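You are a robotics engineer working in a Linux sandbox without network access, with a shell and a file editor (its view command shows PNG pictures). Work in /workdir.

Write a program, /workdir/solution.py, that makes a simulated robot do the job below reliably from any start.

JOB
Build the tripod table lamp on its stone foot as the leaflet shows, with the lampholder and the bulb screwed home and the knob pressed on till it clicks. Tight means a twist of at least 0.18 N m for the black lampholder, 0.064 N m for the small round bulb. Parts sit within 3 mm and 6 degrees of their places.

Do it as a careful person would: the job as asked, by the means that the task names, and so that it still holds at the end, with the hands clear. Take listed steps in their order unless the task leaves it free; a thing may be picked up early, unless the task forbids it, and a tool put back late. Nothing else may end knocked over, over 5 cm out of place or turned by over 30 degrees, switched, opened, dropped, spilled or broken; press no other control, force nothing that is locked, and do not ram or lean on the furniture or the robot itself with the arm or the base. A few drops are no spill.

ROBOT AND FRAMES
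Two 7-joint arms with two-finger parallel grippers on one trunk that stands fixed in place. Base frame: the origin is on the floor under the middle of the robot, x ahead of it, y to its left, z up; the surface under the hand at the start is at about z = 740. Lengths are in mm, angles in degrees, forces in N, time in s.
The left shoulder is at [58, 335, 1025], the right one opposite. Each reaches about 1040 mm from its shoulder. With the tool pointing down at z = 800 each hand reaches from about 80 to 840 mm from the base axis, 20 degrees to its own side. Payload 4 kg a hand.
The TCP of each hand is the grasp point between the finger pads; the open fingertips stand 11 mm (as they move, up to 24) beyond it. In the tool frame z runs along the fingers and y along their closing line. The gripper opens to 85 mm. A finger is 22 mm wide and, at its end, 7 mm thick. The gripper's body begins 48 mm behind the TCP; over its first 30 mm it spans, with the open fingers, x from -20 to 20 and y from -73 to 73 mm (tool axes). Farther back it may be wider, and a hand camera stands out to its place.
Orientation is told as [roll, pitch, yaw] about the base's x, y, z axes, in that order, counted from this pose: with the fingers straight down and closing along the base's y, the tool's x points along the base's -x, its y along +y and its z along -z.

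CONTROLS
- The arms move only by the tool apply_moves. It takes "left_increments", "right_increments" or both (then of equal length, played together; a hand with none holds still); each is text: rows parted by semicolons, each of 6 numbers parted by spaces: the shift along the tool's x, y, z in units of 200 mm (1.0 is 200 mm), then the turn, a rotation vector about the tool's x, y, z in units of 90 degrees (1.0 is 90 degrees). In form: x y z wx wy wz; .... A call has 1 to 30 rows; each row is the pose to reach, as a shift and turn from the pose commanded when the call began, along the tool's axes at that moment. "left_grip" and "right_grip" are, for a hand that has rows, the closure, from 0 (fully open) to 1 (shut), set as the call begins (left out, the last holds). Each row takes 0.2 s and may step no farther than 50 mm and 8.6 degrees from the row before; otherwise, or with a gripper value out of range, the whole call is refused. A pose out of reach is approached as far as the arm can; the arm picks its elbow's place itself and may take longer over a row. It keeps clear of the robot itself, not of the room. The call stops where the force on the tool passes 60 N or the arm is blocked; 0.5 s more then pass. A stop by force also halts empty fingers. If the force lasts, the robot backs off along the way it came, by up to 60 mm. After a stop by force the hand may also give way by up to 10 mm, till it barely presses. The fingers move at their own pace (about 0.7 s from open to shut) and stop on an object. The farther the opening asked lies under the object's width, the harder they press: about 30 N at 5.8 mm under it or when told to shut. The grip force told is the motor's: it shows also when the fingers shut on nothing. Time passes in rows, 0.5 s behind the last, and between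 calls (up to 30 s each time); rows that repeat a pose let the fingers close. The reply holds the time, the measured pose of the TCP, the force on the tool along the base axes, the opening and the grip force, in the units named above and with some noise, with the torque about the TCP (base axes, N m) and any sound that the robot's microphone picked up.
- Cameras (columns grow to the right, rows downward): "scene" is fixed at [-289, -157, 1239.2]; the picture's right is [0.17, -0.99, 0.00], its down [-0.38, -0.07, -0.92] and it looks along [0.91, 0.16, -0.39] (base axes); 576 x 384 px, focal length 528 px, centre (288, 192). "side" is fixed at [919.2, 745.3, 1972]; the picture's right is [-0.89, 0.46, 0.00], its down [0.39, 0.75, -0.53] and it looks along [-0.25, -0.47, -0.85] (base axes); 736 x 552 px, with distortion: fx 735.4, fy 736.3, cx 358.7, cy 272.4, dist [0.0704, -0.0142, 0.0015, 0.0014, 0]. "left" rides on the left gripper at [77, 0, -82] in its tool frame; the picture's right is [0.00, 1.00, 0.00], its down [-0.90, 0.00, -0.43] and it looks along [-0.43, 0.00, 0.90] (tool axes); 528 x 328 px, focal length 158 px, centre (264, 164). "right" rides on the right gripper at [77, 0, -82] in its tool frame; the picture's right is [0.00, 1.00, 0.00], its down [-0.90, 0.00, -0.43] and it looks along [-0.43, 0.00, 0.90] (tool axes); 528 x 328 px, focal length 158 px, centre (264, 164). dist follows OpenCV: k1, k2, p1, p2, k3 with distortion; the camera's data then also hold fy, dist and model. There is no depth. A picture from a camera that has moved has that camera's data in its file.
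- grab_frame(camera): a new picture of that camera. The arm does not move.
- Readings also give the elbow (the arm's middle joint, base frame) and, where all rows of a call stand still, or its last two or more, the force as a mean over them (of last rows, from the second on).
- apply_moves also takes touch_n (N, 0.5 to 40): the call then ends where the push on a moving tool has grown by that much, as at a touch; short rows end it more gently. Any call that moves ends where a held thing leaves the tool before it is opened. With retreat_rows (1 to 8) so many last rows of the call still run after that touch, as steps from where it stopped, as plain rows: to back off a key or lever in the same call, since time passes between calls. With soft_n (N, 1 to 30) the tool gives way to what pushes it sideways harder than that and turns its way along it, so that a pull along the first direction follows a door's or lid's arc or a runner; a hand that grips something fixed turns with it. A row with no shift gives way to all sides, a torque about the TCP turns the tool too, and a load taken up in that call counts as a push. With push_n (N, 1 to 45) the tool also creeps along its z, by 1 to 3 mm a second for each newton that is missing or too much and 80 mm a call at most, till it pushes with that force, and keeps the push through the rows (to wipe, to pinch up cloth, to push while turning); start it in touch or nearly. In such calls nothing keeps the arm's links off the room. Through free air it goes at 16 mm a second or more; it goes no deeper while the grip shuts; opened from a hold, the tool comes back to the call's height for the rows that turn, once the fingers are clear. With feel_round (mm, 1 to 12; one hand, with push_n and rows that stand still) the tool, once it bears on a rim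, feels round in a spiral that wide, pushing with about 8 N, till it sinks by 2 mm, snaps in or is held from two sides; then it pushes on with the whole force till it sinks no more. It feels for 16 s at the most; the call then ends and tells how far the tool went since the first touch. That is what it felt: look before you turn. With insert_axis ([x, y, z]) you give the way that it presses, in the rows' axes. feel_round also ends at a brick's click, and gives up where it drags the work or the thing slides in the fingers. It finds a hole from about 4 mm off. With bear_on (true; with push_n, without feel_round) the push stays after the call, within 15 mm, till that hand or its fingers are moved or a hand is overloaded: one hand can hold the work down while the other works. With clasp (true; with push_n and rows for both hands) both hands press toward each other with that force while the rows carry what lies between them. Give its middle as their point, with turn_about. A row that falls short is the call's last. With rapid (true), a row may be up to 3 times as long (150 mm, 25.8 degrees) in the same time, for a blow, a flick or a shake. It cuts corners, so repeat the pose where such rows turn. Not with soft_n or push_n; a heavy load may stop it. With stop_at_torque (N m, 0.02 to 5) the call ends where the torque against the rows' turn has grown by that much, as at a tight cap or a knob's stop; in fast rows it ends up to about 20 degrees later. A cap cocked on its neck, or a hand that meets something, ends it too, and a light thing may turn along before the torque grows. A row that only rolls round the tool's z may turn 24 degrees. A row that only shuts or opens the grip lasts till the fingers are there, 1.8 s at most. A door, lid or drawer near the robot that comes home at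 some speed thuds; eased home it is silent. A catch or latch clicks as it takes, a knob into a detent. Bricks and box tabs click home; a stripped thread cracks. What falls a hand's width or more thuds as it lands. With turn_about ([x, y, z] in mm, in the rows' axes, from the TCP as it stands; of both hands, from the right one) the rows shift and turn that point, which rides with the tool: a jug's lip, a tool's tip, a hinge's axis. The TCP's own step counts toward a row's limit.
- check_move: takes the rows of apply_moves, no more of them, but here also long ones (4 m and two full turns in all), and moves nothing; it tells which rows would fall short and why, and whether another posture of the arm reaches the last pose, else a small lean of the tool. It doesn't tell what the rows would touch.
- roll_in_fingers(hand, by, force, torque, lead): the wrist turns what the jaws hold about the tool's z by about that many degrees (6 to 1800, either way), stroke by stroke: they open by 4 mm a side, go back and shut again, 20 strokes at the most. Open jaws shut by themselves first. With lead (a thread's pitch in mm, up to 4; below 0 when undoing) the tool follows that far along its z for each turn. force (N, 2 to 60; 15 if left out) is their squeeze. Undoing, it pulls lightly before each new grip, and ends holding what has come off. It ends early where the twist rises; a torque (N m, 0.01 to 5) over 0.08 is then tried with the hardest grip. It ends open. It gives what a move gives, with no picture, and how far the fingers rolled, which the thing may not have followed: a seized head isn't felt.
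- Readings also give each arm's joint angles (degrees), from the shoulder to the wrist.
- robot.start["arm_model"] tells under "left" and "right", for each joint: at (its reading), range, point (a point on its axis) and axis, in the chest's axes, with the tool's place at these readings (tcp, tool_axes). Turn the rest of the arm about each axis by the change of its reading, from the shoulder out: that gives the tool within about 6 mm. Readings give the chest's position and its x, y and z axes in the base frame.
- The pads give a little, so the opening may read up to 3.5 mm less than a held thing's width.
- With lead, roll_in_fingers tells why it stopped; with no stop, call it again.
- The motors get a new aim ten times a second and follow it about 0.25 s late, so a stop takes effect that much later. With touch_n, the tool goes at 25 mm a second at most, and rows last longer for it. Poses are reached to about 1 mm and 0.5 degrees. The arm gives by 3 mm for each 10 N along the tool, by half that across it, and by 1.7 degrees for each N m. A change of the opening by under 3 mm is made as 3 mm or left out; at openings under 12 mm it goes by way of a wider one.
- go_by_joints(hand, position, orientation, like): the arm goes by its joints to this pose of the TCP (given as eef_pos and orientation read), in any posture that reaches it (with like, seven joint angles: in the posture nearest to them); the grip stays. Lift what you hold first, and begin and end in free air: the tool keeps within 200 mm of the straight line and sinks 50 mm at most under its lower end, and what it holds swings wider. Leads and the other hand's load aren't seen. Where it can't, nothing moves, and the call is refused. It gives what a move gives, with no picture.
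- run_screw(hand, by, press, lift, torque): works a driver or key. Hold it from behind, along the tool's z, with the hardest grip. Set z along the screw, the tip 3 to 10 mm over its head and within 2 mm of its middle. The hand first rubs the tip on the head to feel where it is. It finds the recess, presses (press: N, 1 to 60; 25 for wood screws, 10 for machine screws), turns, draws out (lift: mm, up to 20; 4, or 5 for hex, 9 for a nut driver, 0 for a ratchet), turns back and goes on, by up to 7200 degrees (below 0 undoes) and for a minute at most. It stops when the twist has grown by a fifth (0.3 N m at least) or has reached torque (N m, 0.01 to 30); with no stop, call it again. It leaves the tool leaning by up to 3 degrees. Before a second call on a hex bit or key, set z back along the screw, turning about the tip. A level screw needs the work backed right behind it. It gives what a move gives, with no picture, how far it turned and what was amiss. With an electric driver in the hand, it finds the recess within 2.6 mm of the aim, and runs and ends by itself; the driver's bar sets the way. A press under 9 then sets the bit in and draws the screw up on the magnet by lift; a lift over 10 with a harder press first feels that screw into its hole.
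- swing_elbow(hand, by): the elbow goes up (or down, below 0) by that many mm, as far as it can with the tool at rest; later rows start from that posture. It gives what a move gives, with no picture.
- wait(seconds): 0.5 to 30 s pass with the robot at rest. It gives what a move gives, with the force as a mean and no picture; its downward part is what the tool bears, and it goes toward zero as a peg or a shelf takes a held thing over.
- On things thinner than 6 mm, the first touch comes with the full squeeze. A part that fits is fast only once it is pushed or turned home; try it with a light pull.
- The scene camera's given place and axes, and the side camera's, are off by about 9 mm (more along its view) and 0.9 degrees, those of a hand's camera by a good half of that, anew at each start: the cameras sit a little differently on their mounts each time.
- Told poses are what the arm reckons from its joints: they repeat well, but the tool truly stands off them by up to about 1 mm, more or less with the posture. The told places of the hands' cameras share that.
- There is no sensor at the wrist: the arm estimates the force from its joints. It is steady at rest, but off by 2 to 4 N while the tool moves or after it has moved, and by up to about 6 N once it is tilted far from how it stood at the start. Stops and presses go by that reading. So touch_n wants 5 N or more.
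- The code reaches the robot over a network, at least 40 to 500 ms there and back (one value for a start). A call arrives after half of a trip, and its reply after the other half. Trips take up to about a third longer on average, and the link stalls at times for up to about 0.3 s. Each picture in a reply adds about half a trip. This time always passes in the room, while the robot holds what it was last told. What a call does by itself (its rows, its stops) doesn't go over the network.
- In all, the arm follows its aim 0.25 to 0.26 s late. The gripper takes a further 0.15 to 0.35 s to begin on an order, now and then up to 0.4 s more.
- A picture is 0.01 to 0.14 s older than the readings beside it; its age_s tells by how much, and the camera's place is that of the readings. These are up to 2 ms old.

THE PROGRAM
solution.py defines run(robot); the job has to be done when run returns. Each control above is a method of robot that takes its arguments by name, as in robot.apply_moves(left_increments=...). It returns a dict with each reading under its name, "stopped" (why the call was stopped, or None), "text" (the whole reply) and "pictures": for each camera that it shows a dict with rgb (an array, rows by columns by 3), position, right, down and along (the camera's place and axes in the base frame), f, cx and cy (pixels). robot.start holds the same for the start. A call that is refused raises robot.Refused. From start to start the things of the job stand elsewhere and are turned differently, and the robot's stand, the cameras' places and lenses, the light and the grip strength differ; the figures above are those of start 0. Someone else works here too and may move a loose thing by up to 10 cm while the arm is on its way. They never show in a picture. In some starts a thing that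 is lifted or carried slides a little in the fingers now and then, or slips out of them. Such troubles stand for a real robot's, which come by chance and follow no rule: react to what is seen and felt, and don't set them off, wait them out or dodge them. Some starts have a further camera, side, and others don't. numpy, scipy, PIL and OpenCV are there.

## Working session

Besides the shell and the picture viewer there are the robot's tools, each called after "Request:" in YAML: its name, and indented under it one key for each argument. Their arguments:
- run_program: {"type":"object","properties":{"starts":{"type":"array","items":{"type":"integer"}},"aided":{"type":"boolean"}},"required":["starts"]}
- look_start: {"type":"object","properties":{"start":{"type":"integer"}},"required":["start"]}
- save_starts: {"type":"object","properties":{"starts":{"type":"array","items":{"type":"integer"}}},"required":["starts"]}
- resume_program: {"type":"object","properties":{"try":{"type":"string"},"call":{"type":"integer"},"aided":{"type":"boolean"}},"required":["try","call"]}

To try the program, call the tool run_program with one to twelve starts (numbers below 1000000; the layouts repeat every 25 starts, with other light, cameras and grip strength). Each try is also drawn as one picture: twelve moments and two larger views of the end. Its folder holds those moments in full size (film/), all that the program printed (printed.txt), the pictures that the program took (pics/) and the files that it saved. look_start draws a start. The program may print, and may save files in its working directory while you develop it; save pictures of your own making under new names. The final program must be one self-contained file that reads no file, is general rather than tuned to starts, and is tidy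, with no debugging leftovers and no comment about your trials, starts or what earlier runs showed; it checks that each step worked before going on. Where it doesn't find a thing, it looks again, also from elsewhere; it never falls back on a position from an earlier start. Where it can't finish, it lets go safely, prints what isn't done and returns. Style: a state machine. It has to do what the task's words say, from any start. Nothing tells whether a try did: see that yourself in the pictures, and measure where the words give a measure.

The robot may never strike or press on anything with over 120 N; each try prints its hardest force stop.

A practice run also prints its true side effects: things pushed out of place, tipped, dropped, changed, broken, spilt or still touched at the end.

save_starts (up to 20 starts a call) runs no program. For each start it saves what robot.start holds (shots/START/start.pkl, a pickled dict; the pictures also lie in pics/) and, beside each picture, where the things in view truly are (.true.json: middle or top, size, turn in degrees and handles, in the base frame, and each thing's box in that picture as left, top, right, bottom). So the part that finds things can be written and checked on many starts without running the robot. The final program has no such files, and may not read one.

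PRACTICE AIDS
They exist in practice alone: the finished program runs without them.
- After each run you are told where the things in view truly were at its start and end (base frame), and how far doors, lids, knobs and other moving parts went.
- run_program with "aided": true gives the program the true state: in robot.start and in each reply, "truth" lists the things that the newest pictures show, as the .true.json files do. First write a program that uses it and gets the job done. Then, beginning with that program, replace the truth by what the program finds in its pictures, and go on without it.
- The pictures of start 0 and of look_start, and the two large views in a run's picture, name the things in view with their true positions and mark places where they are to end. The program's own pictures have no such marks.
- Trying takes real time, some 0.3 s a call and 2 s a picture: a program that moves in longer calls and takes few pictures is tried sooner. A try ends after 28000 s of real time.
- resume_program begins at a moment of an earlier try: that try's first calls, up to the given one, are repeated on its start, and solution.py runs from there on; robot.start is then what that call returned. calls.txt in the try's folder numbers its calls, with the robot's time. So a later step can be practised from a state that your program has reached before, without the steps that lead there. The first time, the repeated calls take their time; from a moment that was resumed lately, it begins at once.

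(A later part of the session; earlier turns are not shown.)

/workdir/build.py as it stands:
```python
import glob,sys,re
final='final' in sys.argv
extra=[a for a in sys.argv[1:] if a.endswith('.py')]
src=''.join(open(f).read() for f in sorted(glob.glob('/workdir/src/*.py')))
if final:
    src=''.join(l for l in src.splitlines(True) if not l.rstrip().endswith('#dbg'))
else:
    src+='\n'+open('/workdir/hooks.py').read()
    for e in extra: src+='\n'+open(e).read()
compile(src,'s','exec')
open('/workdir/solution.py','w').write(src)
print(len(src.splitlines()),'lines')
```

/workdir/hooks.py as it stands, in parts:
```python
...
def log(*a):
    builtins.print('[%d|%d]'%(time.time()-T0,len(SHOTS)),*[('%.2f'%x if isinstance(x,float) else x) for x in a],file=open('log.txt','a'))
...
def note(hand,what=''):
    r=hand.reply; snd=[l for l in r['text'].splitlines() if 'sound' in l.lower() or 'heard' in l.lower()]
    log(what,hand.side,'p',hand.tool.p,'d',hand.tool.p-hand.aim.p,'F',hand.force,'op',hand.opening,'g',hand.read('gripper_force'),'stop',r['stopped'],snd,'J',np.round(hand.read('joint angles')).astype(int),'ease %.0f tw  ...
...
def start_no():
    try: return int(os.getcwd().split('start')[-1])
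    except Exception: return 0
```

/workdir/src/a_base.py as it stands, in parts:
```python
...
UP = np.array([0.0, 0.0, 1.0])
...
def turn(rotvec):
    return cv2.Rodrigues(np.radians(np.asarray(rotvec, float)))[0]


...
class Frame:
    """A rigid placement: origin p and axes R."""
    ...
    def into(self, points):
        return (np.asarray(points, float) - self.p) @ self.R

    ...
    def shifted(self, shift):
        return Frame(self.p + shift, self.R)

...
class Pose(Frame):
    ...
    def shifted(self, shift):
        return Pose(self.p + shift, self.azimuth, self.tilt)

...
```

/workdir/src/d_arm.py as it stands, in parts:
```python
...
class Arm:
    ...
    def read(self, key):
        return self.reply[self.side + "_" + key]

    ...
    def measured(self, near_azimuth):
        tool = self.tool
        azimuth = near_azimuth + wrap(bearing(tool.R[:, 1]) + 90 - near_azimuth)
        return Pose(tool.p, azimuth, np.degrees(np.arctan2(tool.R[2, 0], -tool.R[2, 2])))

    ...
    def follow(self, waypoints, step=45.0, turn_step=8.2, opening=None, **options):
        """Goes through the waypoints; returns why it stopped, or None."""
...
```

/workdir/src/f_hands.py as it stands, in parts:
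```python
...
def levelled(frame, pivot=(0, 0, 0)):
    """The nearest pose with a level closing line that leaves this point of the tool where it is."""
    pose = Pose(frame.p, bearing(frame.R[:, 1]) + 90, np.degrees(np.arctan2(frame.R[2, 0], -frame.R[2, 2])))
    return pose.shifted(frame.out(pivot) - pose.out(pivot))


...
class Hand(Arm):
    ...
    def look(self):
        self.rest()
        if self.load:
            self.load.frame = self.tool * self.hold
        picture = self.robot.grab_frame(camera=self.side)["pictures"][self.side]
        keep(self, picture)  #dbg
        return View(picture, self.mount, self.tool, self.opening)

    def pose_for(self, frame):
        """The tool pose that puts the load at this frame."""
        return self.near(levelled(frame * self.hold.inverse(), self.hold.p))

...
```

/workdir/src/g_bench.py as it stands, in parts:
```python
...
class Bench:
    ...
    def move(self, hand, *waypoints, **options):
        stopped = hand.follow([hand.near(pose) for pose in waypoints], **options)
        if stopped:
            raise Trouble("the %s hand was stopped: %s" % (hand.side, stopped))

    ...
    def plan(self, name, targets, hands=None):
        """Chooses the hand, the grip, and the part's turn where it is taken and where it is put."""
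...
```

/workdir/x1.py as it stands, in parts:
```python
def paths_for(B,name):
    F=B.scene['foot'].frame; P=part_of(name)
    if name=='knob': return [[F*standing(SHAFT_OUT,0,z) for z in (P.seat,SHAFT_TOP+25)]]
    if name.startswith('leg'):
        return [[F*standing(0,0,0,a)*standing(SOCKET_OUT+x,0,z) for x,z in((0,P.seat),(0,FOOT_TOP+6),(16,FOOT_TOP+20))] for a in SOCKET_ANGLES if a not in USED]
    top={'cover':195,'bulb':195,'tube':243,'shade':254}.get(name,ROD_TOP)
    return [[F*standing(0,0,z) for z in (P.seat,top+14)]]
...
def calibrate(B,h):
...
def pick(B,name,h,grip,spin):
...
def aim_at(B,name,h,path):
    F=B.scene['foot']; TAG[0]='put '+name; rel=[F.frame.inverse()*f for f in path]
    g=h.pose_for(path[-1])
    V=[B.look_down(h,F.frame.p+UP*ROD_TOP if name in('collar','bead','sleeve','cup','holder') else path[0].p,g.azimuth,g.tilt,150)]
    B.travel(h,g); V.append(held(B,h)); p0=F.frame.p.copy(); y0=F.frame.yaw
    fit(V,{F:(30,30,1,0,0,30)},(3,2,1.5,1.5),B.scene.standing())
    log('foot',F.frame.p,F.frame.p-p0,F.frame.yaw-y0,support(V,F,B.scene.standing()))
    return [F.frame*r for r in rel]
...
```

```bash
cd /workdir && for s in 9 34 59; do echo == $s; cut -c1-420 runs/013_start$s/log.txt | tail -n +13 | grep -v 'at grip\|shut\|lifted\|held' | sed 's/the force on the tool changed.*got//; s/J \[.*//'; done
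```

```text
== 9
[21|6] plan leg 0 [-27.62  -0.   105.61] 180.00 15.00 0.00 -175.29
[25|8] leg vs rack [ 0.01  0.   -0.08] [0.06 0.14 0.08]
[25|8] leg 0 seen [541.32  97.86 748.09] [-0.12  0.33  0.29] [ 0.   -2.87  0.  ] (0.8854403982357103, 49)
[38|13] foot [ 640.79 -140.86  739.83] [-0.21 -0.08 -0.1 ] -0.07 (0.9649401217090839, 147)
[40|13] above right p [ 616.9 -142.5  874.8] d [0.46 0.24 0.64] F [-0.2 -0.1 -0.3] op 10.10 g 37.90 stop None [] 
[41|13] lower 21.3 right p [ 617.7 -141.2  867.5] d [0. 0. 0.] F [ 0.4 -0.2 -0.1] op 10.10 g 38.00 stop stopped in row 10 (right hand):  [] 
[41|13] off [-1.63 -1.53 13.28]
[57|13] feel 6.4 right p [ 613.8 -141.2  852.9] d [ -3.9   0.  -14.6] F [ 2.6 -2.3  7.4] op 10.10 g 37.50 stop None [] 
[57|13] ['t: 103.4', "right joints allow a turn about the tool's z of: [210.0, -240.0]", 'the right tool went since the first touch: [-3.7, 1.2, -0.2]']
[57|13] off [ 0.94 -0.83 -1.63]
[58|13] rest right p [ 613.8 -141.1  852.9] d [ -3.9   0.1 -14.6] F [ 2.6 -2.3  7.2] op 10.10 g 38.00 stop None [] 
[60|14] open right p [ 613.7 -141.   852.9] d [-0.1  0.   0. ] F [-0.6 -1.2 -1. ] op 16.70 g 0.20 stop None [] 
[63|16] plan leg 1 [-22.62  -0.    96.61] 180.00 15.00 0.00 -55.36
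[68|18] leg vs rack [-0.01  0.02  0.  ] [ 0.   -0.13  0.27]
[68|18] leg 1 seen [557.63  58.99 747.75] [-0.22  0.12 -0.05] [ 0.   -2.87  0.  ] (0.7075733150135387, 55)
[84|23] foot [ 639.11 -140.37  739.47] [-1.68  0.49 -0.36] 0.21 (0.8782608695652174, 115)
[86|23] above right p [ 653.9 -166.   852.3] d [-3.09  0.01 -6.26] F [ 0.2 -0.5 -0.5] op 10.10 g 38.30 stop None [] 
[87|23] lower 21.6 right p [ 653.9 -165.9  852.3] d [0. 0. 0.] F [ 0.3 -0.6 -0.7] op 10.10 g 38.10 stop stopped in row 4 (right hand):  [] 
[87|23] off [-2.39 -3.43 13.63]
[96|23] feel 20.8 right p [ 657.2 -175.9  851.5] d [  3.3 -10.   -0.8] F [1.  3.  5.8] op 10.10 g 37.00 stop None [] 
[96|23] ['t: 154.9', "right joints allow a turn about the tool's z of: [300.0, -90.0]", 'the right tool went since the first touch: [3.2, -10.1, -0.8]']
[96|23] off [ 7.55 -5.22 12.79]
[97|23] rest right p [ 657.1 -176.   851.5] d [  3.2 -10.1  -0.8] F [0.8 2.9 5.7] op 10.10 g 37.60 stop None [] 
[99|24] open right p [ 657.1 -176.7  851.4] d [ 0.  -0.6  0. ] F [ 0.1  0.7 -0.4] op 16.70 g 0.00 stop None [] 
[102|26] plan leg 2 [-24.41  -0.    96.96] 180.00 7.00 0.00 64.85
[107|28] leg vs rack [ 0.01  0.03 -0.05] [ 0.03  0.16 -0.08]
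[107|28] leg 2 seen [572.26  20.95 747.35] [-2.    0.74 -0.45] [ 0.   -2.87  0.  ] (0.8031364034723353, 54)
[121|33] foot [ 638.62 -139.65  739.81] [-0.49  0.73  0.34] 3.04 (0.7577867304237144, 103)
[122|33] above right p [ 649.  -113.8  854.4] d [-0.72 -1.64 -5.02] F [2.2 1.5 0.3] op 10.10 g 37.70 stop None [] 
[124|33] lower 21.3 right p [ 648.8 -114.   852.8] d [0. 0. 0.] F [1.4 0.8 0.2] op 10.10 g 36.90 stop stopped in row 6 (right hand):  [] 
[124|33] off [-2.58  0.38 13.26]
[137|33] off [-3.25 -1.48  4.49]
[138|33] rest right p [ 652.2 -117.   843.8] d [0. 0. 0.] F [ 1.7  0.3 -2.1] op 10.10 g 38.10 stop None [] 
[140|34] open right p [ 652.2 -116.9  843.8] d [0.  0.1 0. ] F [ 1.4  0.1 -2. ] op 16.70 g 0.10 stop None [] 
== 34
[21|6] plan leg 0 [-27.62  -0.   105.61] 180.00 15.00 0.00 -175.26
[27|8] leg vs rack [ 0.    0.07 -0.  ] [ 0.06  0.01 -0.12]
[27|8] leg 0 seen [540.99  97.89 747.29] [-0.45  0.35 -0.51] [-0.   -2.87 -0.  ] (0.8025438767892342, 54)
[40|13] foot [ 640.47 -140.71  738.62] [-0.16 -0.05 -1.19] -0.17 (0.9559375786058829, 165)
[42|13] above right p [ 614.1 -142.6  873.1] d [0.17 0.27 0.29] F [-2.4 -0.2  2.5] op 10.10 g 36.60 stop None [] 
[45|13] lower 8.3 right p [ 614.8 -142.6  853.1] d [0. 0. 0.] F [0.8 1.1 2.6] op 10.10 g 36.50 stop stopped in row 16 (right hand):  [] 
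[45|13] off [ 0.74 -0.1   0.32]
[46|13] open right p [ 613.5 -142.9  853. ] d [-1.3 -0.3 -0.1] F [-0.1  0.5  1.2] op 16.80 g 0.10 stop None [] 
[49|15] plan leg 1 [-22.62  -0.    96.61] 180.00 15.00 0.00 -55.43
[53|17] leg vs rack [ 0.01  0.14 -0.02] [-0.01  0.07  0.75]
[53|17] leg 1 seen [557.97  59.67 747.29] [ 0.12  0.8  -0.51] [ 0.   -2.87  0.  ] (0.6107153453826905, 50)
[69|22] foot [ 641.08 -140.76  737.42] [ 0.61 -0.05 -1.21] 0.26 (0.9403828478696054, 114)
[72|22] above right p [ 659.5 -164.3  865. ] d [-0.13  0.37  2.34] F [-0.5 -3.3  6.1] op 10.10 g 36.90 stop None [] 
[73|22] lower 30.3 right p [ 659.5 -164.2  865. ] d [0. 0. 0.] F [-0.7 -3.2  2.2] op 10.10 g 36.80 stop stopped in row 5 (right hand):  [] 
[73|22] off [-0.85  1.4  22.26]
[76|22] off [-1.12  0.14  7.79]
[77|22] rest right p [ 659.2 -164.4  850.6] d [0.  0.1 0. ] F [-0.1 -1.5  2.5] op 10.10 g 36.70 stop None [] 
[80|23] open right p [ 659.4 -164.3  850.6] d [0.2 0.1 0. ] F [-0.2 -1.2  2.1] op 16.80 g 0.10 stop None [] 
[83|25] plan leg 2 [-24.41  -0.    96.96] 180.00 7.00 0.00 64.83
[90|27] leg vs rack [0.01 0.03 0.  ] [ 0.21 -0.15  0.03]
[90|27] leg 2 seen [573.42  20.05 747.37] [-0.84 -0.16 -0.43] [ 0.   -2.87  0.  ] (0.8328649803444191, 54)
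[105|32] foot [ 640.9  -139.89  737.99] [-0.18  0.87  0.58] 0.19 (0.6922558776793941, 124)
[107|32] above right p [ 652.4 -115.9  862.5] d [ 0.51  0.48 -0.43] F [0.1 1.1 1. ] op 10.10 g 36.50 stop None [] 
[111|32] lower 8.8 right p [ 652.9 -116.1  843.8] d [0. 0. 0.] F [ 0.4 -0.7  1.7] op 10.10 g 37.20 stop stopped in row 16 (right hand):  [] 
[111|32] off [-1.21 -0.15  0.77]
[112|32] open right p [ 652.9 -116.   843.7] d [ 0.   0.1 -0.1] F [-0.4 -1.4  1.1] op 16.80 g 0.10 stop None [] 
== 59
[24|6] plan leg 0 [-27.62  -0.   105.61] 180.00 15.00 0.00 -175.23
[29|8] leg vs rack [-0.    0.08 -0.02] [ 0.1  -0.06  0.16]
[29|8] leg 0 seen [541.    97.95 747.46] [-0.44  0.42 -0.34] [ 0.   -2.87  0.  ] (0.7789268687919334, 54)
[43|13] foot [ 640.44 -140.81  739.16] [-0.03 -0.22 -0.73] -0.12 (0.8639187952367271, 164)
[45|13] above right p [ 616.9 -143.2  874.1] d [0.34 0.67 0.54] F [ 0.6  0.4 -0.9] op 9.90 g 34.70 stop None [] 
[47|13] lower 20.8 right p [ 615.8 -142.7  866.3] d [0. 0. 0.] F [-0.3  0.1  0.1] op 9.90 g 34.60 stop stopped in row 8 (right hand):  [] 
[47|13] off [-0.41  0.26 12.77]
[49|13] off [-1.89  0.13 -0.86]
[50|13] rest right p [ 616.8 -143.4  852.8] d [0.  0.2 0. ] F [ 0.8 -0.2  0. ] op 9.90 g 34.90 stop None [] 
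[52|14] open right p [ 616.8 -143.5  852.8] d [0. 0. 0.] F [ 0.9 -0.3  0.1] op 16.80 g 0.00 stop None [] 
[55|16] plan leg 1 [-22.62  -0.    96.61] 180.00 15.00 0.00 -55.35
[59|18] leg vs rack [-0.    0.09 -0.02] [ 0.17 -0.02  0.55]
[59|18] leg 1 seen [557.26  59.14 747.45] [-0.59  0.26 -0.35] [ 0.   -2.87  0.  ] (0.7722219392365101, 51)
[75|23] foot [ 640.75 -140.74  738.46] [ 0.3   0.06 -0.69] -0.12 (0.9116702780579076, 132)
[77|23] above right p [ 657.3 -166.4  863.9] d [-0.19  0.58 -0.72] F [-0.1  0.3 -0.2] op 9.90 g 35.00 stop None [] 
[80|23] lower 8.7 right p [ 657.6 -166.1  845.5] d [0. 0. 0.] F [ 0.2  0.8 -0.5] op 9.90 g 34.70 stop stopped in row 16 (right hand):  [] 
[80|23] off [0.43 0.26 0.68]
[81|23] open right p [ 658.  -167.1  845.1] d [ 0.4 -1.  -0.4] F [ 1.7  0.6 -0.6] op 16.80 g 0.00 stop None [] 
[84|25] plan leg 2 [-24.41  -0.    96.96] 180.00 7.00 0.00 64.53
[90|27] leg vs rack [ 0.01  0.09 -0.07] [-0.02 -0.    0.23]
[90|27] leg 2 seen [572.83  20.27 746.92] [-1.43  0.05 -0.88] [-0.   -2.87 -0.  ] (0.8081435397819237, 54)
[107|32] foot [ 641.07 -140.1   738.82] [0.33 0.64 0.35] -0.21 (0.7142430336743592, 124)
[109|32] above right p [ 652.9 -114.3  863.7] d [ 0.29 -0.57  0.21] F [0.6 0.2 1.9] op 9.90 g 34.40 stop None [] 
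[111|32] lower 20.6 right p [ 652.7 -114.5  856.1] d [0. 0. 0.] F [0.7 0.3 0.9] op 9.90 g 34.40 stop stopped in row 10 (right hand):  [] 
[111|32] off [ 0.3   0.45 12.6 ]
[127|32] feel 7.7 right p [ 651.2 -117.8  843.2] d [ -1.5  -3.3 -12.9] F [-3.5 -0.3  8. ] op 9.90 g 34.80 stop None [] 
[127|32] ['t: 213.0', "right joints allow a turn about the tool's z of: [40.0, -340.0]", 'the right tool went since the first touch: [-1.5, -2.7, -0.1]']
[127|32] off [-3.16  1.02 -0.26]
[128|32] rest right p [ 651.3 -117.8  843.1] d [ -1.4  -3.3 -13. ] F [-3.8 -0.4  8.3] op 9.90 g 34.30 stop None [] 
[130|33] open right p [ 651.1 -117.8  843. ] d [-0.2  0.  -0.1] F [0.5 1.2 1.1] op 16.80 g 0.10 stop None [] 
```

```bash
cd /workdir && grep -A2 feel_round runs/013_start{9,34,59}/trace.txt | cut -c1-420 | grep '!!'; cat > x2.py <<'EOF'
HAND=1
def sync(h):
    p=h.measured(h.aim.azimuth); e=Rotation.from_matrix(p.R@np.diag([-1.,1,-1])).as_euler('xyz',degrees=True)
    h.reply=h.robot.go_by_joints(hand=h.side,position=[float(x) for x in p.p],orientation=[float(x) for x in e],like=h.read('joint angles')); h.aim=p; note(h,'sync')
def job(B,h):
    calibrate(B,h)
    k=start_no()//25
    name='leg 0'
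    h,grip,spin,path=B.plan(name,paths_for(B,name)[k:k+1] if k else paths_for(B,name)[:1],[h]); g=levelled(grip); log('plan',name,g.p,g.azimuth,g.tilt,spin,path[0].yaw)
    pick(B,name,h,grip,spin)
    path=aim_at(B,name,h,path); S=path[0].shifted(UP*14)
    def at(x,y,z): return h.pose_for(S*Frame((x,y,z),turn((0,1.0,0))))
    def off(): return S.into((h.tool*h.hold).p)
    B.move(h,h.pose_for(path[2]),at(0,0,10),step=10)
    def probe(x,y):
        B.move(h,at(x+2,y+2,10),step=4); B.move(h,at(x,y,6),at(x,y,2),step=2); o1=off(); f0=h.force
        s=h.follow([at(x,y,-4.5)],step=1.0,touch_n=9); o2=off(); f=(h.force-f0)@S.R
        log('probe',(x,y),'err',o1-(x,y,2),'before',o1,'after',o2,'F',f,'IN' if o2[2]<-2.8 else '',bool(s))
        B.move(h,h.aim.shifted(UP*9),step=3)
    for x,y in [(0,0),(0,0),(.5,0),(-.5,0),(1,0),(-1,0),(0,.5),(0,-.5),(0,1),(0,-1),(0,0),(1.5,0),(-1.5,0),(0,1.5),(0,-1.5),(0,0),(2,0),(-2,0),(0,0)]: probe(x,y)
    B.move(h,at(10,0,20)); h.look(); sync(h); B.move(h,at(10,0,30)); note(h)
EOF
python3 build.py x1.py x2.py
```

```text
runs/013_start9/trace.txt-      !! the right tool went since the first touch: [-3.7, 1.2, -0.2]
runs/013_start9/trace.txt-      !! the right tool went since the first touch: [3.2, -10.1, -0.8]
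runs/013_start9/trace.txt-      !! the right tool went since the first touch: [3.2, -3.2, -8.9] | stopped in row 2 (right hand): it sank and bears again, or is held from two sides; the commanded pose is now the measured one
runs/013_start34/trace.txt-      !! the right tool went since the first touch: [-0.2, -0.1, -13.2] | stopped in row 2 (right hand): it sank and bears again, or is held from two sides; the commanded pose is now the measured one
runs/013_start59/trace.txt-      !! the right tool went since the first touch: [-0.1, -0.5, -13.5] | stopped in row 2 (right hand): it sank and bears again, or is held from two sides; the commanded pose is now the measured one
runs/013_start59/trace.txt-      !! the right tool went since the first touch: [-1.5, -2.7, -0.1]
1233 lines
```

Request:
run_program:
  starts: [9,34,59]
  aided: true

```text
start 9: the program ran to its end; ended at 202 s after 136 calls; force stops 0; side effects: tl leg0 is still touched; picture: runs/014_start9/film.png
truly, at the start (base frame, mm): stone lamp foot middle [641.0, -141.0, 825.0], turned 95.0 degrees; oak lamp leg middle [563.0, 107.0, 804.0], turned -157.0 degrees; oak lamp leg middle [579.0, 69.0, 804.0], turned -157.0 degrees; oak lamp leg middle [595.0, 30.0, 804.0], turned -157.0 degrees; brass leg collar middle [813.0, -47.0, 748.0], turned 53.0 degrees; walnut bead middle [350.0, -61.0, 766.0], turned -133.0 degrees; brass neck sleeve middle [309.0, -105.0, 766.0], turned -133.0 degrees; brass lamp cup middle [650.0, 247.0, 746.0], turned 12.0 degrees; cream cover sleeve middle [397.0, -104.0, 774.0], turned -133.0 degrees; opal diffuser tube middle [773.0, 69.0, 786.0], turned 82.0 degrees; navy lampshade middle [469.0, -283.0, 787.0], turned -24.0 degrees; black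 lampholder middle [356.0, -148.0, 775.0], turned -133.0 degrees; small round bulb middle [315.0, -192.0, 779.0], turned -133.0 degrees; black dimmer knob middle [268.0, -149.0, 766.0], turned -133.0 degrees; leg rack middle [577.0, 67.0, 751.0], turned -157.0 degrees; lamp fittings board middle [332.0, -127.0, 753.0], turned -133.0 degrees
truly, at the end (base frame, mm): stone lamp foot middle [641.0, -141.0, 825.0], turned 95.0 degrees; oak lamp leg middle [659.0, -102.0, 850.0], turned 65.0 degrees; oak lamp leg middle [579.0, 68.0, 804.0], turned -157.0 degrees; oak lamp leg middle [595.0, 30.0, 804.0], turned -157.0 degrees; brass leg collar middle [813.0, -47.0, 748.0], turned 53.0 degrees; walnut bead middle [350.0, -61.0, 766.0], turned -133.0 degrees; brass neck sleeve middle [309.0, -105.0, 766.0], turned -133.0 degrees; brass lamp cup middle [650.0, 247.0, 746.0], turned 12.0 degrees; cream cover sleeve middle [397.0, -104.0, 774.0], turned -133.0 degrees; opal diffuser tube middle [773.0, 69.0, 786.0], turned 82.0 degrees; navy lampshade middle [469.0, -283.0, 787.0], turned -24.0 degrees; black lampholder middle [356.0, -148.0, 775.0], turned -133.0 degrees; small round bulb middle [315.0, -192.0, 779.0], turned -133.0 degrees; black dimmer knob middle [268.0, -149.0, 766.0], turned -133.0 degrees; leg rack middle [577.0, 67.0, 751.0], turned -157.0 degrees; lamp leaflet middle [880.0, -275.0, 873.0], turned -149.0 degrees

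start 34: the program ran to its end; ended at 204 s after 136 calls; force stops 0; side effects: tl leg0 is still touched; picture: runs/014_start34/film.png
truly, at the start (base frame, mm): stone lamp foot middle [641.0, -141.0, 825.0], turned 95.0 degrees; oak lamp leg middle [563.0, 107.0, 804.0], turned -157.0 degrees; oak lamp leg middle [579.0, 69.0, 804.0], turned -157.0 degrees; oak lamp leg middle [595.0, 30.0, 804.0], turned -157.0 degrees; brass leg collar middle [813.0, -47.0, 748.0], turned 53.0 degrees; walnut bead middle [350.0, -61.0, 766.0], turned -133.0 degrees; brass neck sleeve middle [309.0, -105.0, 766.0], turned -133.0 degrees; brass lamp cup middle [650.0, 247.0, 746.0], turned 12.0 degrees; cream cover sleeve middle [397.0, -104.0, 774.0], turned -133.0 degrees; opal diffuser tube middle [773.0, 69.0, 786.0], turned 82.0 degrees; navy lampshade middle [469.0, -283.0, 787.0], turned -24.0 degrees; black lampholder middle [356.0, -148.0, 775.0], turned -133.0 degrees; small round bulb middle [315.0, -192.0, 779.0], turned -133.0 degrees; black dimmer knob middle [268.0, -149.0, 766.0], turned -133.0 degrees; lamp fittings board middle [332.0, -127.0, 753.0], turned -133.0 degrees; leg rack middle [577.0, 67.0, 751.0], turned -157.0 degrees
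truly, at the end (base frame, mm): stone lamp foot middle [641.0, -141.0, 825.0], turned 95.0 degrees; oak lamp leg middle [599.0, -144.0, 849.0], turned -175.0 degrees; oak lamp leg middle [579.0, 68.0, 804.0], turned -157.0 degrees; oak lamp leg middle [595.0, 30.0, 804.0], turned -157.0 degrees; brass leg collar middle [813.0, -47.0, 748.0], turned 53.0 degrees; walnut bead middle [350.0, -61.0, 766.0], turned -133.0 degrees; brass neck sleeve middle [309.0, -105.0, 766.0], turned -133.0 degrees; brass lamp cup middle [650.0, 247.0, 746.0], turned 12.0 degrees; cream cover sleeve middle [397.0, -104.0, 774.0], turned -133.0 degrees; opal diffuser tube middle [773.0, 69.0, 786.0], turned 82.0 degrees; navy lampshade middle [469.0, -283.0, 787.0], turned -24.0 degrees; black lampholder middle [356.0, -148.0, 775.0], turned -133.0 degrees; small round bulb middle [315.0, -192.0, 779.0], turned -133.0 degrees; black dimmer knob middle [268.0, -149.0, 766.0], turned -133.0 degrees; leg rack middle [577.0, 67.0, 751.0], turned -157.0 degrees; lamp leaflet middle [880.0, -275.0, 873.0], turned -149.0 degrees

start 59: the program ran to its end; ended at 225 s after 137 calls; force stops 0; side effects: tl leg0 is still touched; picture: runs/014_start59/film.png
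truly, at the start (base frame, mm): stone lamp foot middle [641.0, -141.0, 825.0], turned 95.0 degrees; oak lamp leg middle [563.0, 107.0, 804.0], turned -157.0 degrees; oak lamp leg middle [579.0, 69.0, 804.0], turned -157.0 degrees; oak lamp leg middle [595.0, 30.0, 804.0], turned -157.0 degrees; brass leg collar middle [813.0, -47.0, 748.0], turned 53.0 degrees; walnut bead middle [350.0, -61.0, 766.0], turned -133.0 degrees; brass neck sleeve middle [309.0, -105.0, 766.0], turned -133.0 degrees; brass lamp cup middle [650.0, 247.0, 746.0], turned 12.0 degrees; cream cover sleeve middle [397.0, -104.0, 774.0], turned -133.0 degrees; opal diffuser tube middle [773.0, 69.0, 786.0], turned 82.0 degrees; navy lampshade middle [469.0, -283.0, 787.0], turned -24.0 degrees; black lampholder middle [356.0, -148.0, 775.0], turned -133.0 degrees; small round bulb middle [315.0, -192.0, 779.0], turned -133.0 degrees; black dimmer knob middle [268.0, -149.0, 766.0], turned -133.0 degrees; lamp fittings board middle [332.0, -127.0, 753.0], turned -133.0 degrees; leg rack middle [577.0, 67.0, 751.0], turned -157.0 degrees
truly, at the end (base frame, mm): stone lamp foot middle [641.0, -141.0, 825.0], turned 95.0 degrees; oak lamp leg middle [664.0, -175.0, 849.0], turned -55.0 degrees; oak lamp leg middle [579.0, 68.0, 804.0], turned -157.0 degrees; oak lamp leg middle [596.0, 30.0, 804.0], turned -157.0 degrees; brass leg collar middle [813.0, -47.0, 748.0], turned 53.0 degrees; walnut bead middle [350.0, -61.0, 766.0], turned -133.0 degrees; brass neck sleeve middle [309.0, -105.0, 766.0], turned -133.0 degrees; brass lamp cup middle [650.0, 247.0, 746.0], turned 12.0 degrees; cream cover sleeve middle [397.0, -104.0, 774.0], turned -133.0 degrees; opal diffuser tube middle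 [773.0, 69.0, 786.0], turned 82.0 degrees; navy lampshade middle [469.0, -283.0, 787.0], turned -24.0 degrees; black lampholder middle [356.0, -148.0, 775.0], turned -133.0 degrees; small round bulb middle [315.0, -192.0, 779.0], turned -133.0 degrees; black dimmer knob middle [268.0, -149.0, 766.0], turned -133.0 degrees; lamp leaflet middle [880.0, -275.0, 873.0], turned -149.0 degrees; leg rack middle [577.0, 67.0, 751.0], turned -157.0 degrees
```

```bash
cd /workdir && for s in 9 34 59; do echo == $s; cut -c1-220 runs/014_start$s/log.txt | tail -n +13 | grep -v 'at grip\|shut\|lifted\|held' | sed 's/the force on the tool changed.*got//; s/J \[.*//; s/^\[[0-9|]*\] //'; done
```

```text
== 9
plan leg 0 [-29.41  -0.   105.96] 180.00 7.00 0.00 64.67
leg vs rack [-0.01  0.01 -0.02] [-0.09 -0.35  0.35]
leg 0 seen [541.68  97.97 747.84] [0.24 0.43 0.04] [ 0.   -2.87  0.  ] (0.8087121080469202, 54)
foot [ 640.89 -140.73  739.96] [-0.07  0.18  0.01] 0.07 (0.8781724829773803, 143)
probe (0, 0) err [ 0.5  -0.14 -0.14] before [ 0.5  -0.14  1.86] after [ 0.37 -0.4  -1.39] F [-1.18  1.1   5.  ]  False
probe (0, 0) err [ 0.81 -0.32  0.36] before [ 0.81 -0.32  2.36] after [ 0.81 -0.41 -0.99] F [-0.67  1.89  4.2 ]  False
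probe (0.5, 0) err [ 0.71 -0.24  0.26] before [ 1.21 -0.24  2.26] after [ 1.63 -0.28 -0.34] F [-1.    1.41  4.5 ]  False
probe (-0.5, 0) err [ 0.91 -0.18  0.26] before [ 0.41 -0.18  2.26] after [ 0.46 -0.31 -1.39] F [-1.2   0.21  5.1 ]  False
probe (1, 0) err [ 0.16 -0.38  0.46] before [ 1.16 -0.38  2.46] after [ 1.85 -0.51 -0.24] F [-1.19  0.65  4.7 ]  False
probe (-1, 0) err [ 0.65 -0.21 -0.04] before [-0.35 -0.21  1.96] after [-0.22 -0.25 -4.84] F [-0.23 -0.22 -0.8 ] IN False
probe (0, 0.5) err [ 0.69 -0.1   0.26] before [0.69 0.4  2.26] after [ 0.69  0.09 -0.99] F [-1.51  0.39  5.  ]  False
probe (0, -0.5) err [ 0.93 -0.54  0.36] before [ 0.93 -1.04  2.36] after [ 0.53 -0.98 -0.99] F [-1.52 -0.05  5.1 ]  False
probe (0, 1) err [ 0.91 -0.61  0.36] before [0.91 0.39 2.36] after [ 0.83  0.26 -1.09] F [-1.52 -0.05  3.9 ]  False
probe (0, -1) err [ 0.25 -0.25  0.26] before [ 0.25 -1.25  2.26] after [ 0.99 -1.03 -0.54] F [-1.44  1.42  4.8 ]  False
probe (0, 0) err [ 0.58 -0.54  0.06] before [ 0.58 -0.54  2.06] after [ 0.45 -0.58 -1.29] F [-1.44  1.42  4.  ]  False
probe (1.5, 0) err [ 0.79 -0.18 -0.24] before [ 2.29 -0.18  1.76] after [ 2.61 -0.26 -0.34] F [-1.92  0.09  4.5 ]  False
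probe (-1.5, 0) err [ 0.42 -0.55  0.36] before [-1.08 -0.55  2.36] after [-0.26 -0.25 -3.59] F [ 0.13 -0.05 -0.5 ] IN False
probe (0, 1.5) err [ 0.89 -0.35  0.36] before [0.89 1.15 2.36] after [ 1.08  1.52 -0.34] F [-1.41  1.11  4.4 ]  False
probe (0, -1.5) err [ 0.77 -0.61 -0.04] before [ 0.77 -2.11  1.96] after [ 1.14 -2.06 -0.24] F [-0.52  0.86  4.6 ]  False
probe (0, 0) err [0.82 0.12 0.16] before [0.82 0.12 2.16] after [ 0.41 -0.49 -1.09] F [-1.13  1.46  4.  ]  False
probe (2, 0) err [ 0.68 -0.54  0.16] before [ 2.68 -0.54  2.16] after [ 3.   -0.85 -0.54] F [-0.29  1.08  5.7 ]  False
probe (-2, 0) err [ 0.66 -0.23  0.46] before [-1.34 -0.23  2.46] after [-0.79 -0.06 -3.29] F [-0.36 -0.17  0.6 ] IN False
probe (0, 0) err [ 0.8  -0.55  0.26] before [ 0.8  -0.55  2.26] after [ 0.72 -0.67 -0.99] F [-0.84  0.38  5.  ]  False
sync right p [ 655.8 -110.   889.4] d [ 0.   0.  -0.1] F [1.  0.4 0.5] op 10.10 g 37.90 stop None [] 
 right p [ 655.4 -110.3  899.3] d [0.22 0.21 0.18] F [-1.  -0.6 -0.8] op 10.10 g 37.40 stop None [] 
== 34
plan leg 0 [-27.62  -0.   105.61] 180.00 15.00 0.00 -175.36
leg vs rack [0.01 0.07 0.01] [-0.07  0.1   0.18]
leg 0 seen [540.97  98.09 747.44] [-0.48  0.56 -0.36] [ 0.   -2.87  0.  ] (0.6177329769840946, 54)
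foot [ 640.38 -140.8   738.73] [-0.25 -0.16 -0.81] -0.05 (0.9278884205673681, 165)
probe (0, 0) err [-0.25 -0.27  0.05] before [-0.25 -0.27  2.05] after [ 0.02 -0.19 -0.76] F [-0.64  0.75  6.3 ]  False
probe (0, 0) err [-0.34 -0.16  0.15] before [-0.34 -0.16  2.15] after [ 0.56 -0.23 -3.85] F [ 0.22 -1.02 -0.1 ] IN False
probe (0.5, 0) err [-0.05 -0.33  0.35] before [ 0.45 -0.33  2.35] after [ 0.67 -0.04 -3.85] F [-0.16 -0.69 -0.2 ] IN False
probe (-0.5, 0) err [ 0.04 -0.35  0.65] before [-0.46 -0.35  2.65] after [ 0.23 -0.18 -0.86] F [-0.08  0.31  5.5 ]  False
probe (1, 0) err [ 0.27 -0.09  0.45] before [ 1.27 -0.09  2.45] after [ 0.59  0.05 -3.49] F [-1.66 -0.67  0.5 ] IN False
probe (-1, 0) err [0.65 0.24 1.34] before [-0.35  0.24  3.34] after [-0.84 -0.55  0.58] F [0.59 1.16 6.8 ]  False
probe (0, 0.5) err [ 0.85 -0.36  0.64] before [0.85 0.14 2.64] after [ 1.14  0.12 -3.16] F [ 0.14 -0.81  0.3 ] IN False
probe (0, -0.5) err [ 0.37 -0.22  1.24] before [ 0.37 -0.72  3.24] after [ 1.1  -0.1  -2.96] F [-0.12  1.01  0.9 ] IN False
probe (0, 1) err [1.54 0.29 1.44] before [1.54 1.29 3.44] after [ 0.88  0.37 -3.46] F [-0.4   0.03  0.9 ] IN False
probe (0, -1) err [1.16 0.11 1.34] before [ 1.16 -0.89  3.34] after [ 0.76 -0.36 -0.42] F [0.27 0.88 4.5 ]  False
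probe (0, 0) err [ 1.53 -0.12  0.84] before [ 1.53 -0.12  2.84] after [ 0.72 -0.15 -2.76] F [ 0.79 -1.37  0.4 ]  False
probe (1.5, 0) err [ 0.82 -0.28  1.94] before [ 2.32 -0.28  3.94] after [ 2.49 -0.21  0.48] F [0.56 0.76 5.5 ]  False
probe (-1.5, 0) err [ 1.12 -0.16  1.84] before [-0.38 -0.16  3.84] after [-0.24 -0.66 -0.42] F [0.25 0.58 3.9 ]  False
probe (0, 1.5) err [1.26 0.11 1.44] before [1.26 1.61 3.44] after [0.94 1.66 0.58] F [-1.3  0.   5. ]  False
probe (0, -1.5) err [1.02 0.02 2.14] before [ 1.02 -1.48  4.14] after [ 0.7  -1.44  0.28] F [ 0.28 -0.22  5.3 ]  False
probe (0, 0) err [1.24 0.11 1.44] before [1.24 0.11 3.44] after [ 0.8  -0.46 -0.56] F [-0.34  0.73  2.7 ]  False
probe (2, 0) err [ 1.52 -0.28  2.04] before [ 3.52 -0.28  4.04] after [ 3.08 -0.53  0.28] F [0.13 0.39 3.2 ]  False
probe (-2, 0) err [ 1.18 -0.63  2.44] before [-0.82 -0.63  4.44] after [-1.07 -0.01  0.14] F [0.53 0.36 4.  ]  False
probe (0, 0) err [ 1.23 -0.09  2.14] before [ 1.23 -0.09  4.14] after [ 0.55 -0.28 -0.59] F [-1.04 -0.52  2.2 ]  False
sync right p [ 603.5 -143.7  890. ] d [0. 0. 0.] F [0.1 0.2 0.7] op 10.10 g 36.70 stop None [] 
 right p [ 604.6 -143.7  897.1] d [-0.23 -0.09 -0.24] F [-0.9 -1.   0.8] op 10.10 g 37.10 stop None [] 
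== 59
plan leg 0 [-27.62  -0.   105.61] 180.00 15.00 0.00 -55.22
leg vs rack [-0.    0.06  0.  ] [ 0.09  0.01 -0.15]
leg 0 seen [541.21  97.91 747.43] [-0.23  0.38 -0.37] [ 0.   -2.87  0.  ] (0.8491663720872668, 54)
foot [ 640.55 -140.54  738.41] [-0.14  0.05 -1.22] -0.22 (0.9625324236113451, 145)
probe (0, 0) err [ 0.41  1.17 -0.39] before [0.41 1.17 1.61] after [-0.21  0.35 -4.52] F [-0.52 -1.1   1.2 ] IN False
probe (0, 0) err [ 0.    0.97 -0.42] before [0.   0.97 1.58] after [-0.4   0.39 -4.72] F [ 0.86  0.01 -0.5 ] IN False
probe (0.5, 0) err [-0.14  0.96 -0.32] before [0.36 0.96 1.68] after [ 0.07  0.19 -4.32] F [-0.4   1.37  1.3 ] IN False
probe (-0.5, 0) err [-0.81  0.65  0.18] before [-1.31  0.65  2.18] after [-0.77  0.79 -0.19] F [-0.28 -1.99  5.  ]  False
probe (1, 0) err [0.03 0.87 0.18] before [1.03 0.87 2.18] after [ 0.32  0.84 -0.53] F [-0.6   0.54  6.2 ]  False
probe (-1, 0) err [-0.33  0.79  0.08] before [-1.33  0.79  2.08] after [-0.5   0.84 -0.59] F [ 0.38 -0.87  6.6 ]  False
probe (0, 0.5) err [-0.44  0.53 -0.12] before [-0.44  1.03  1.88] after [-0.64  0.56 -4.72] F [-0.41 -1.3  -1.  ] IN False
probe (0, -0.5) err [-1.09  0.76 -0.32] before [-1.09  0.26  1.68] after [-0.67  0.34 -4.42] F [-0.53  0.12 -1.  ] IN False
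probe (0, 1) err [-0.63  0.64  0.18] before [-0.63  1.64  2.18] after [-0.67  1.94  0.27] F [-1.49 -1.28  5.2 ]  False
probe (0, -1) err [-1.02  0.48  0.38] before [-1.02 -0.52  2.38] after [-0.43  0.02 -4.62] F [-0.86  1.57  0.4 ] IN False
probe (0, 0) err [-0.28  0.55  0.58] before [-0.28  0.55  2.58] after [-0.45  0.31 -4.12] F [ 0.8   1.51 -0.8 ] IN False
probe (1.5, 0) err [-0.57  0.2  -0.02] before [0.93 0.2  1.98] after [1.15 0.68 0.07] F [-1.27 -1.67  5.  ]  False
probe (-1.5, 0) err [-0.86  0.53  0.28] before [-2.36  0.53  2.28] after [-2.22  0.56  0.28] F [ 0.17 -1.33  5.2 ]  False
probe (0, 1.5) err [-0.68  0.06  0.18] before [-0.68  1.56  2.18] after [-0.88  1.9   0.02] F [-0.62 -0.91  7.1 ]  False
probe (0, -1.5) err [-0.22  0.92  0.18] before [-0.22 -0.58  2.18] after [-0.44 -0.18 -3.52] F [-2.11 -0.25  1.1 ] IN False
probe (0, 0) err [-0.56  0.5  -0.12] before [-0.56  0.5   1.88] after [-0.63  0.57 -1.03] F [-0.36 -1.58  4.7 ]  False
probe (2, 0) err [-0.37  0.69 -0.12] before [1.63 0.69 1.88] after [1.17 0.91 0.37] F [ 0.82 -0.57  6.7 ]  False
probe (-2, 0) err [0.05 0.61 0.88] before [-1.95  0.61  2.88] after [-1.72 -0.14 -4.13] F [1.06 0.12 1.7 ] IN False
probe (0, 0) err [-0.42  0.53  0.68] before [-0.42  0.53  2.68] after [-1.09  0.51 -1.08] F [-0.26 -0.55  6.2 ]  False
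sync right p [ 660.9 -169.8  887.4] d [0. 0. 0.] F [ 0.4  2.4 -1.4] op 9.90 g 34.40 stop None [] 
 right p [ 660.6 -169.5  897.3] d [-0.27  0.5   0.28] F [ 0.9 -0.5 -2.3] op 9.90 g 35.40 stop None [] 
```

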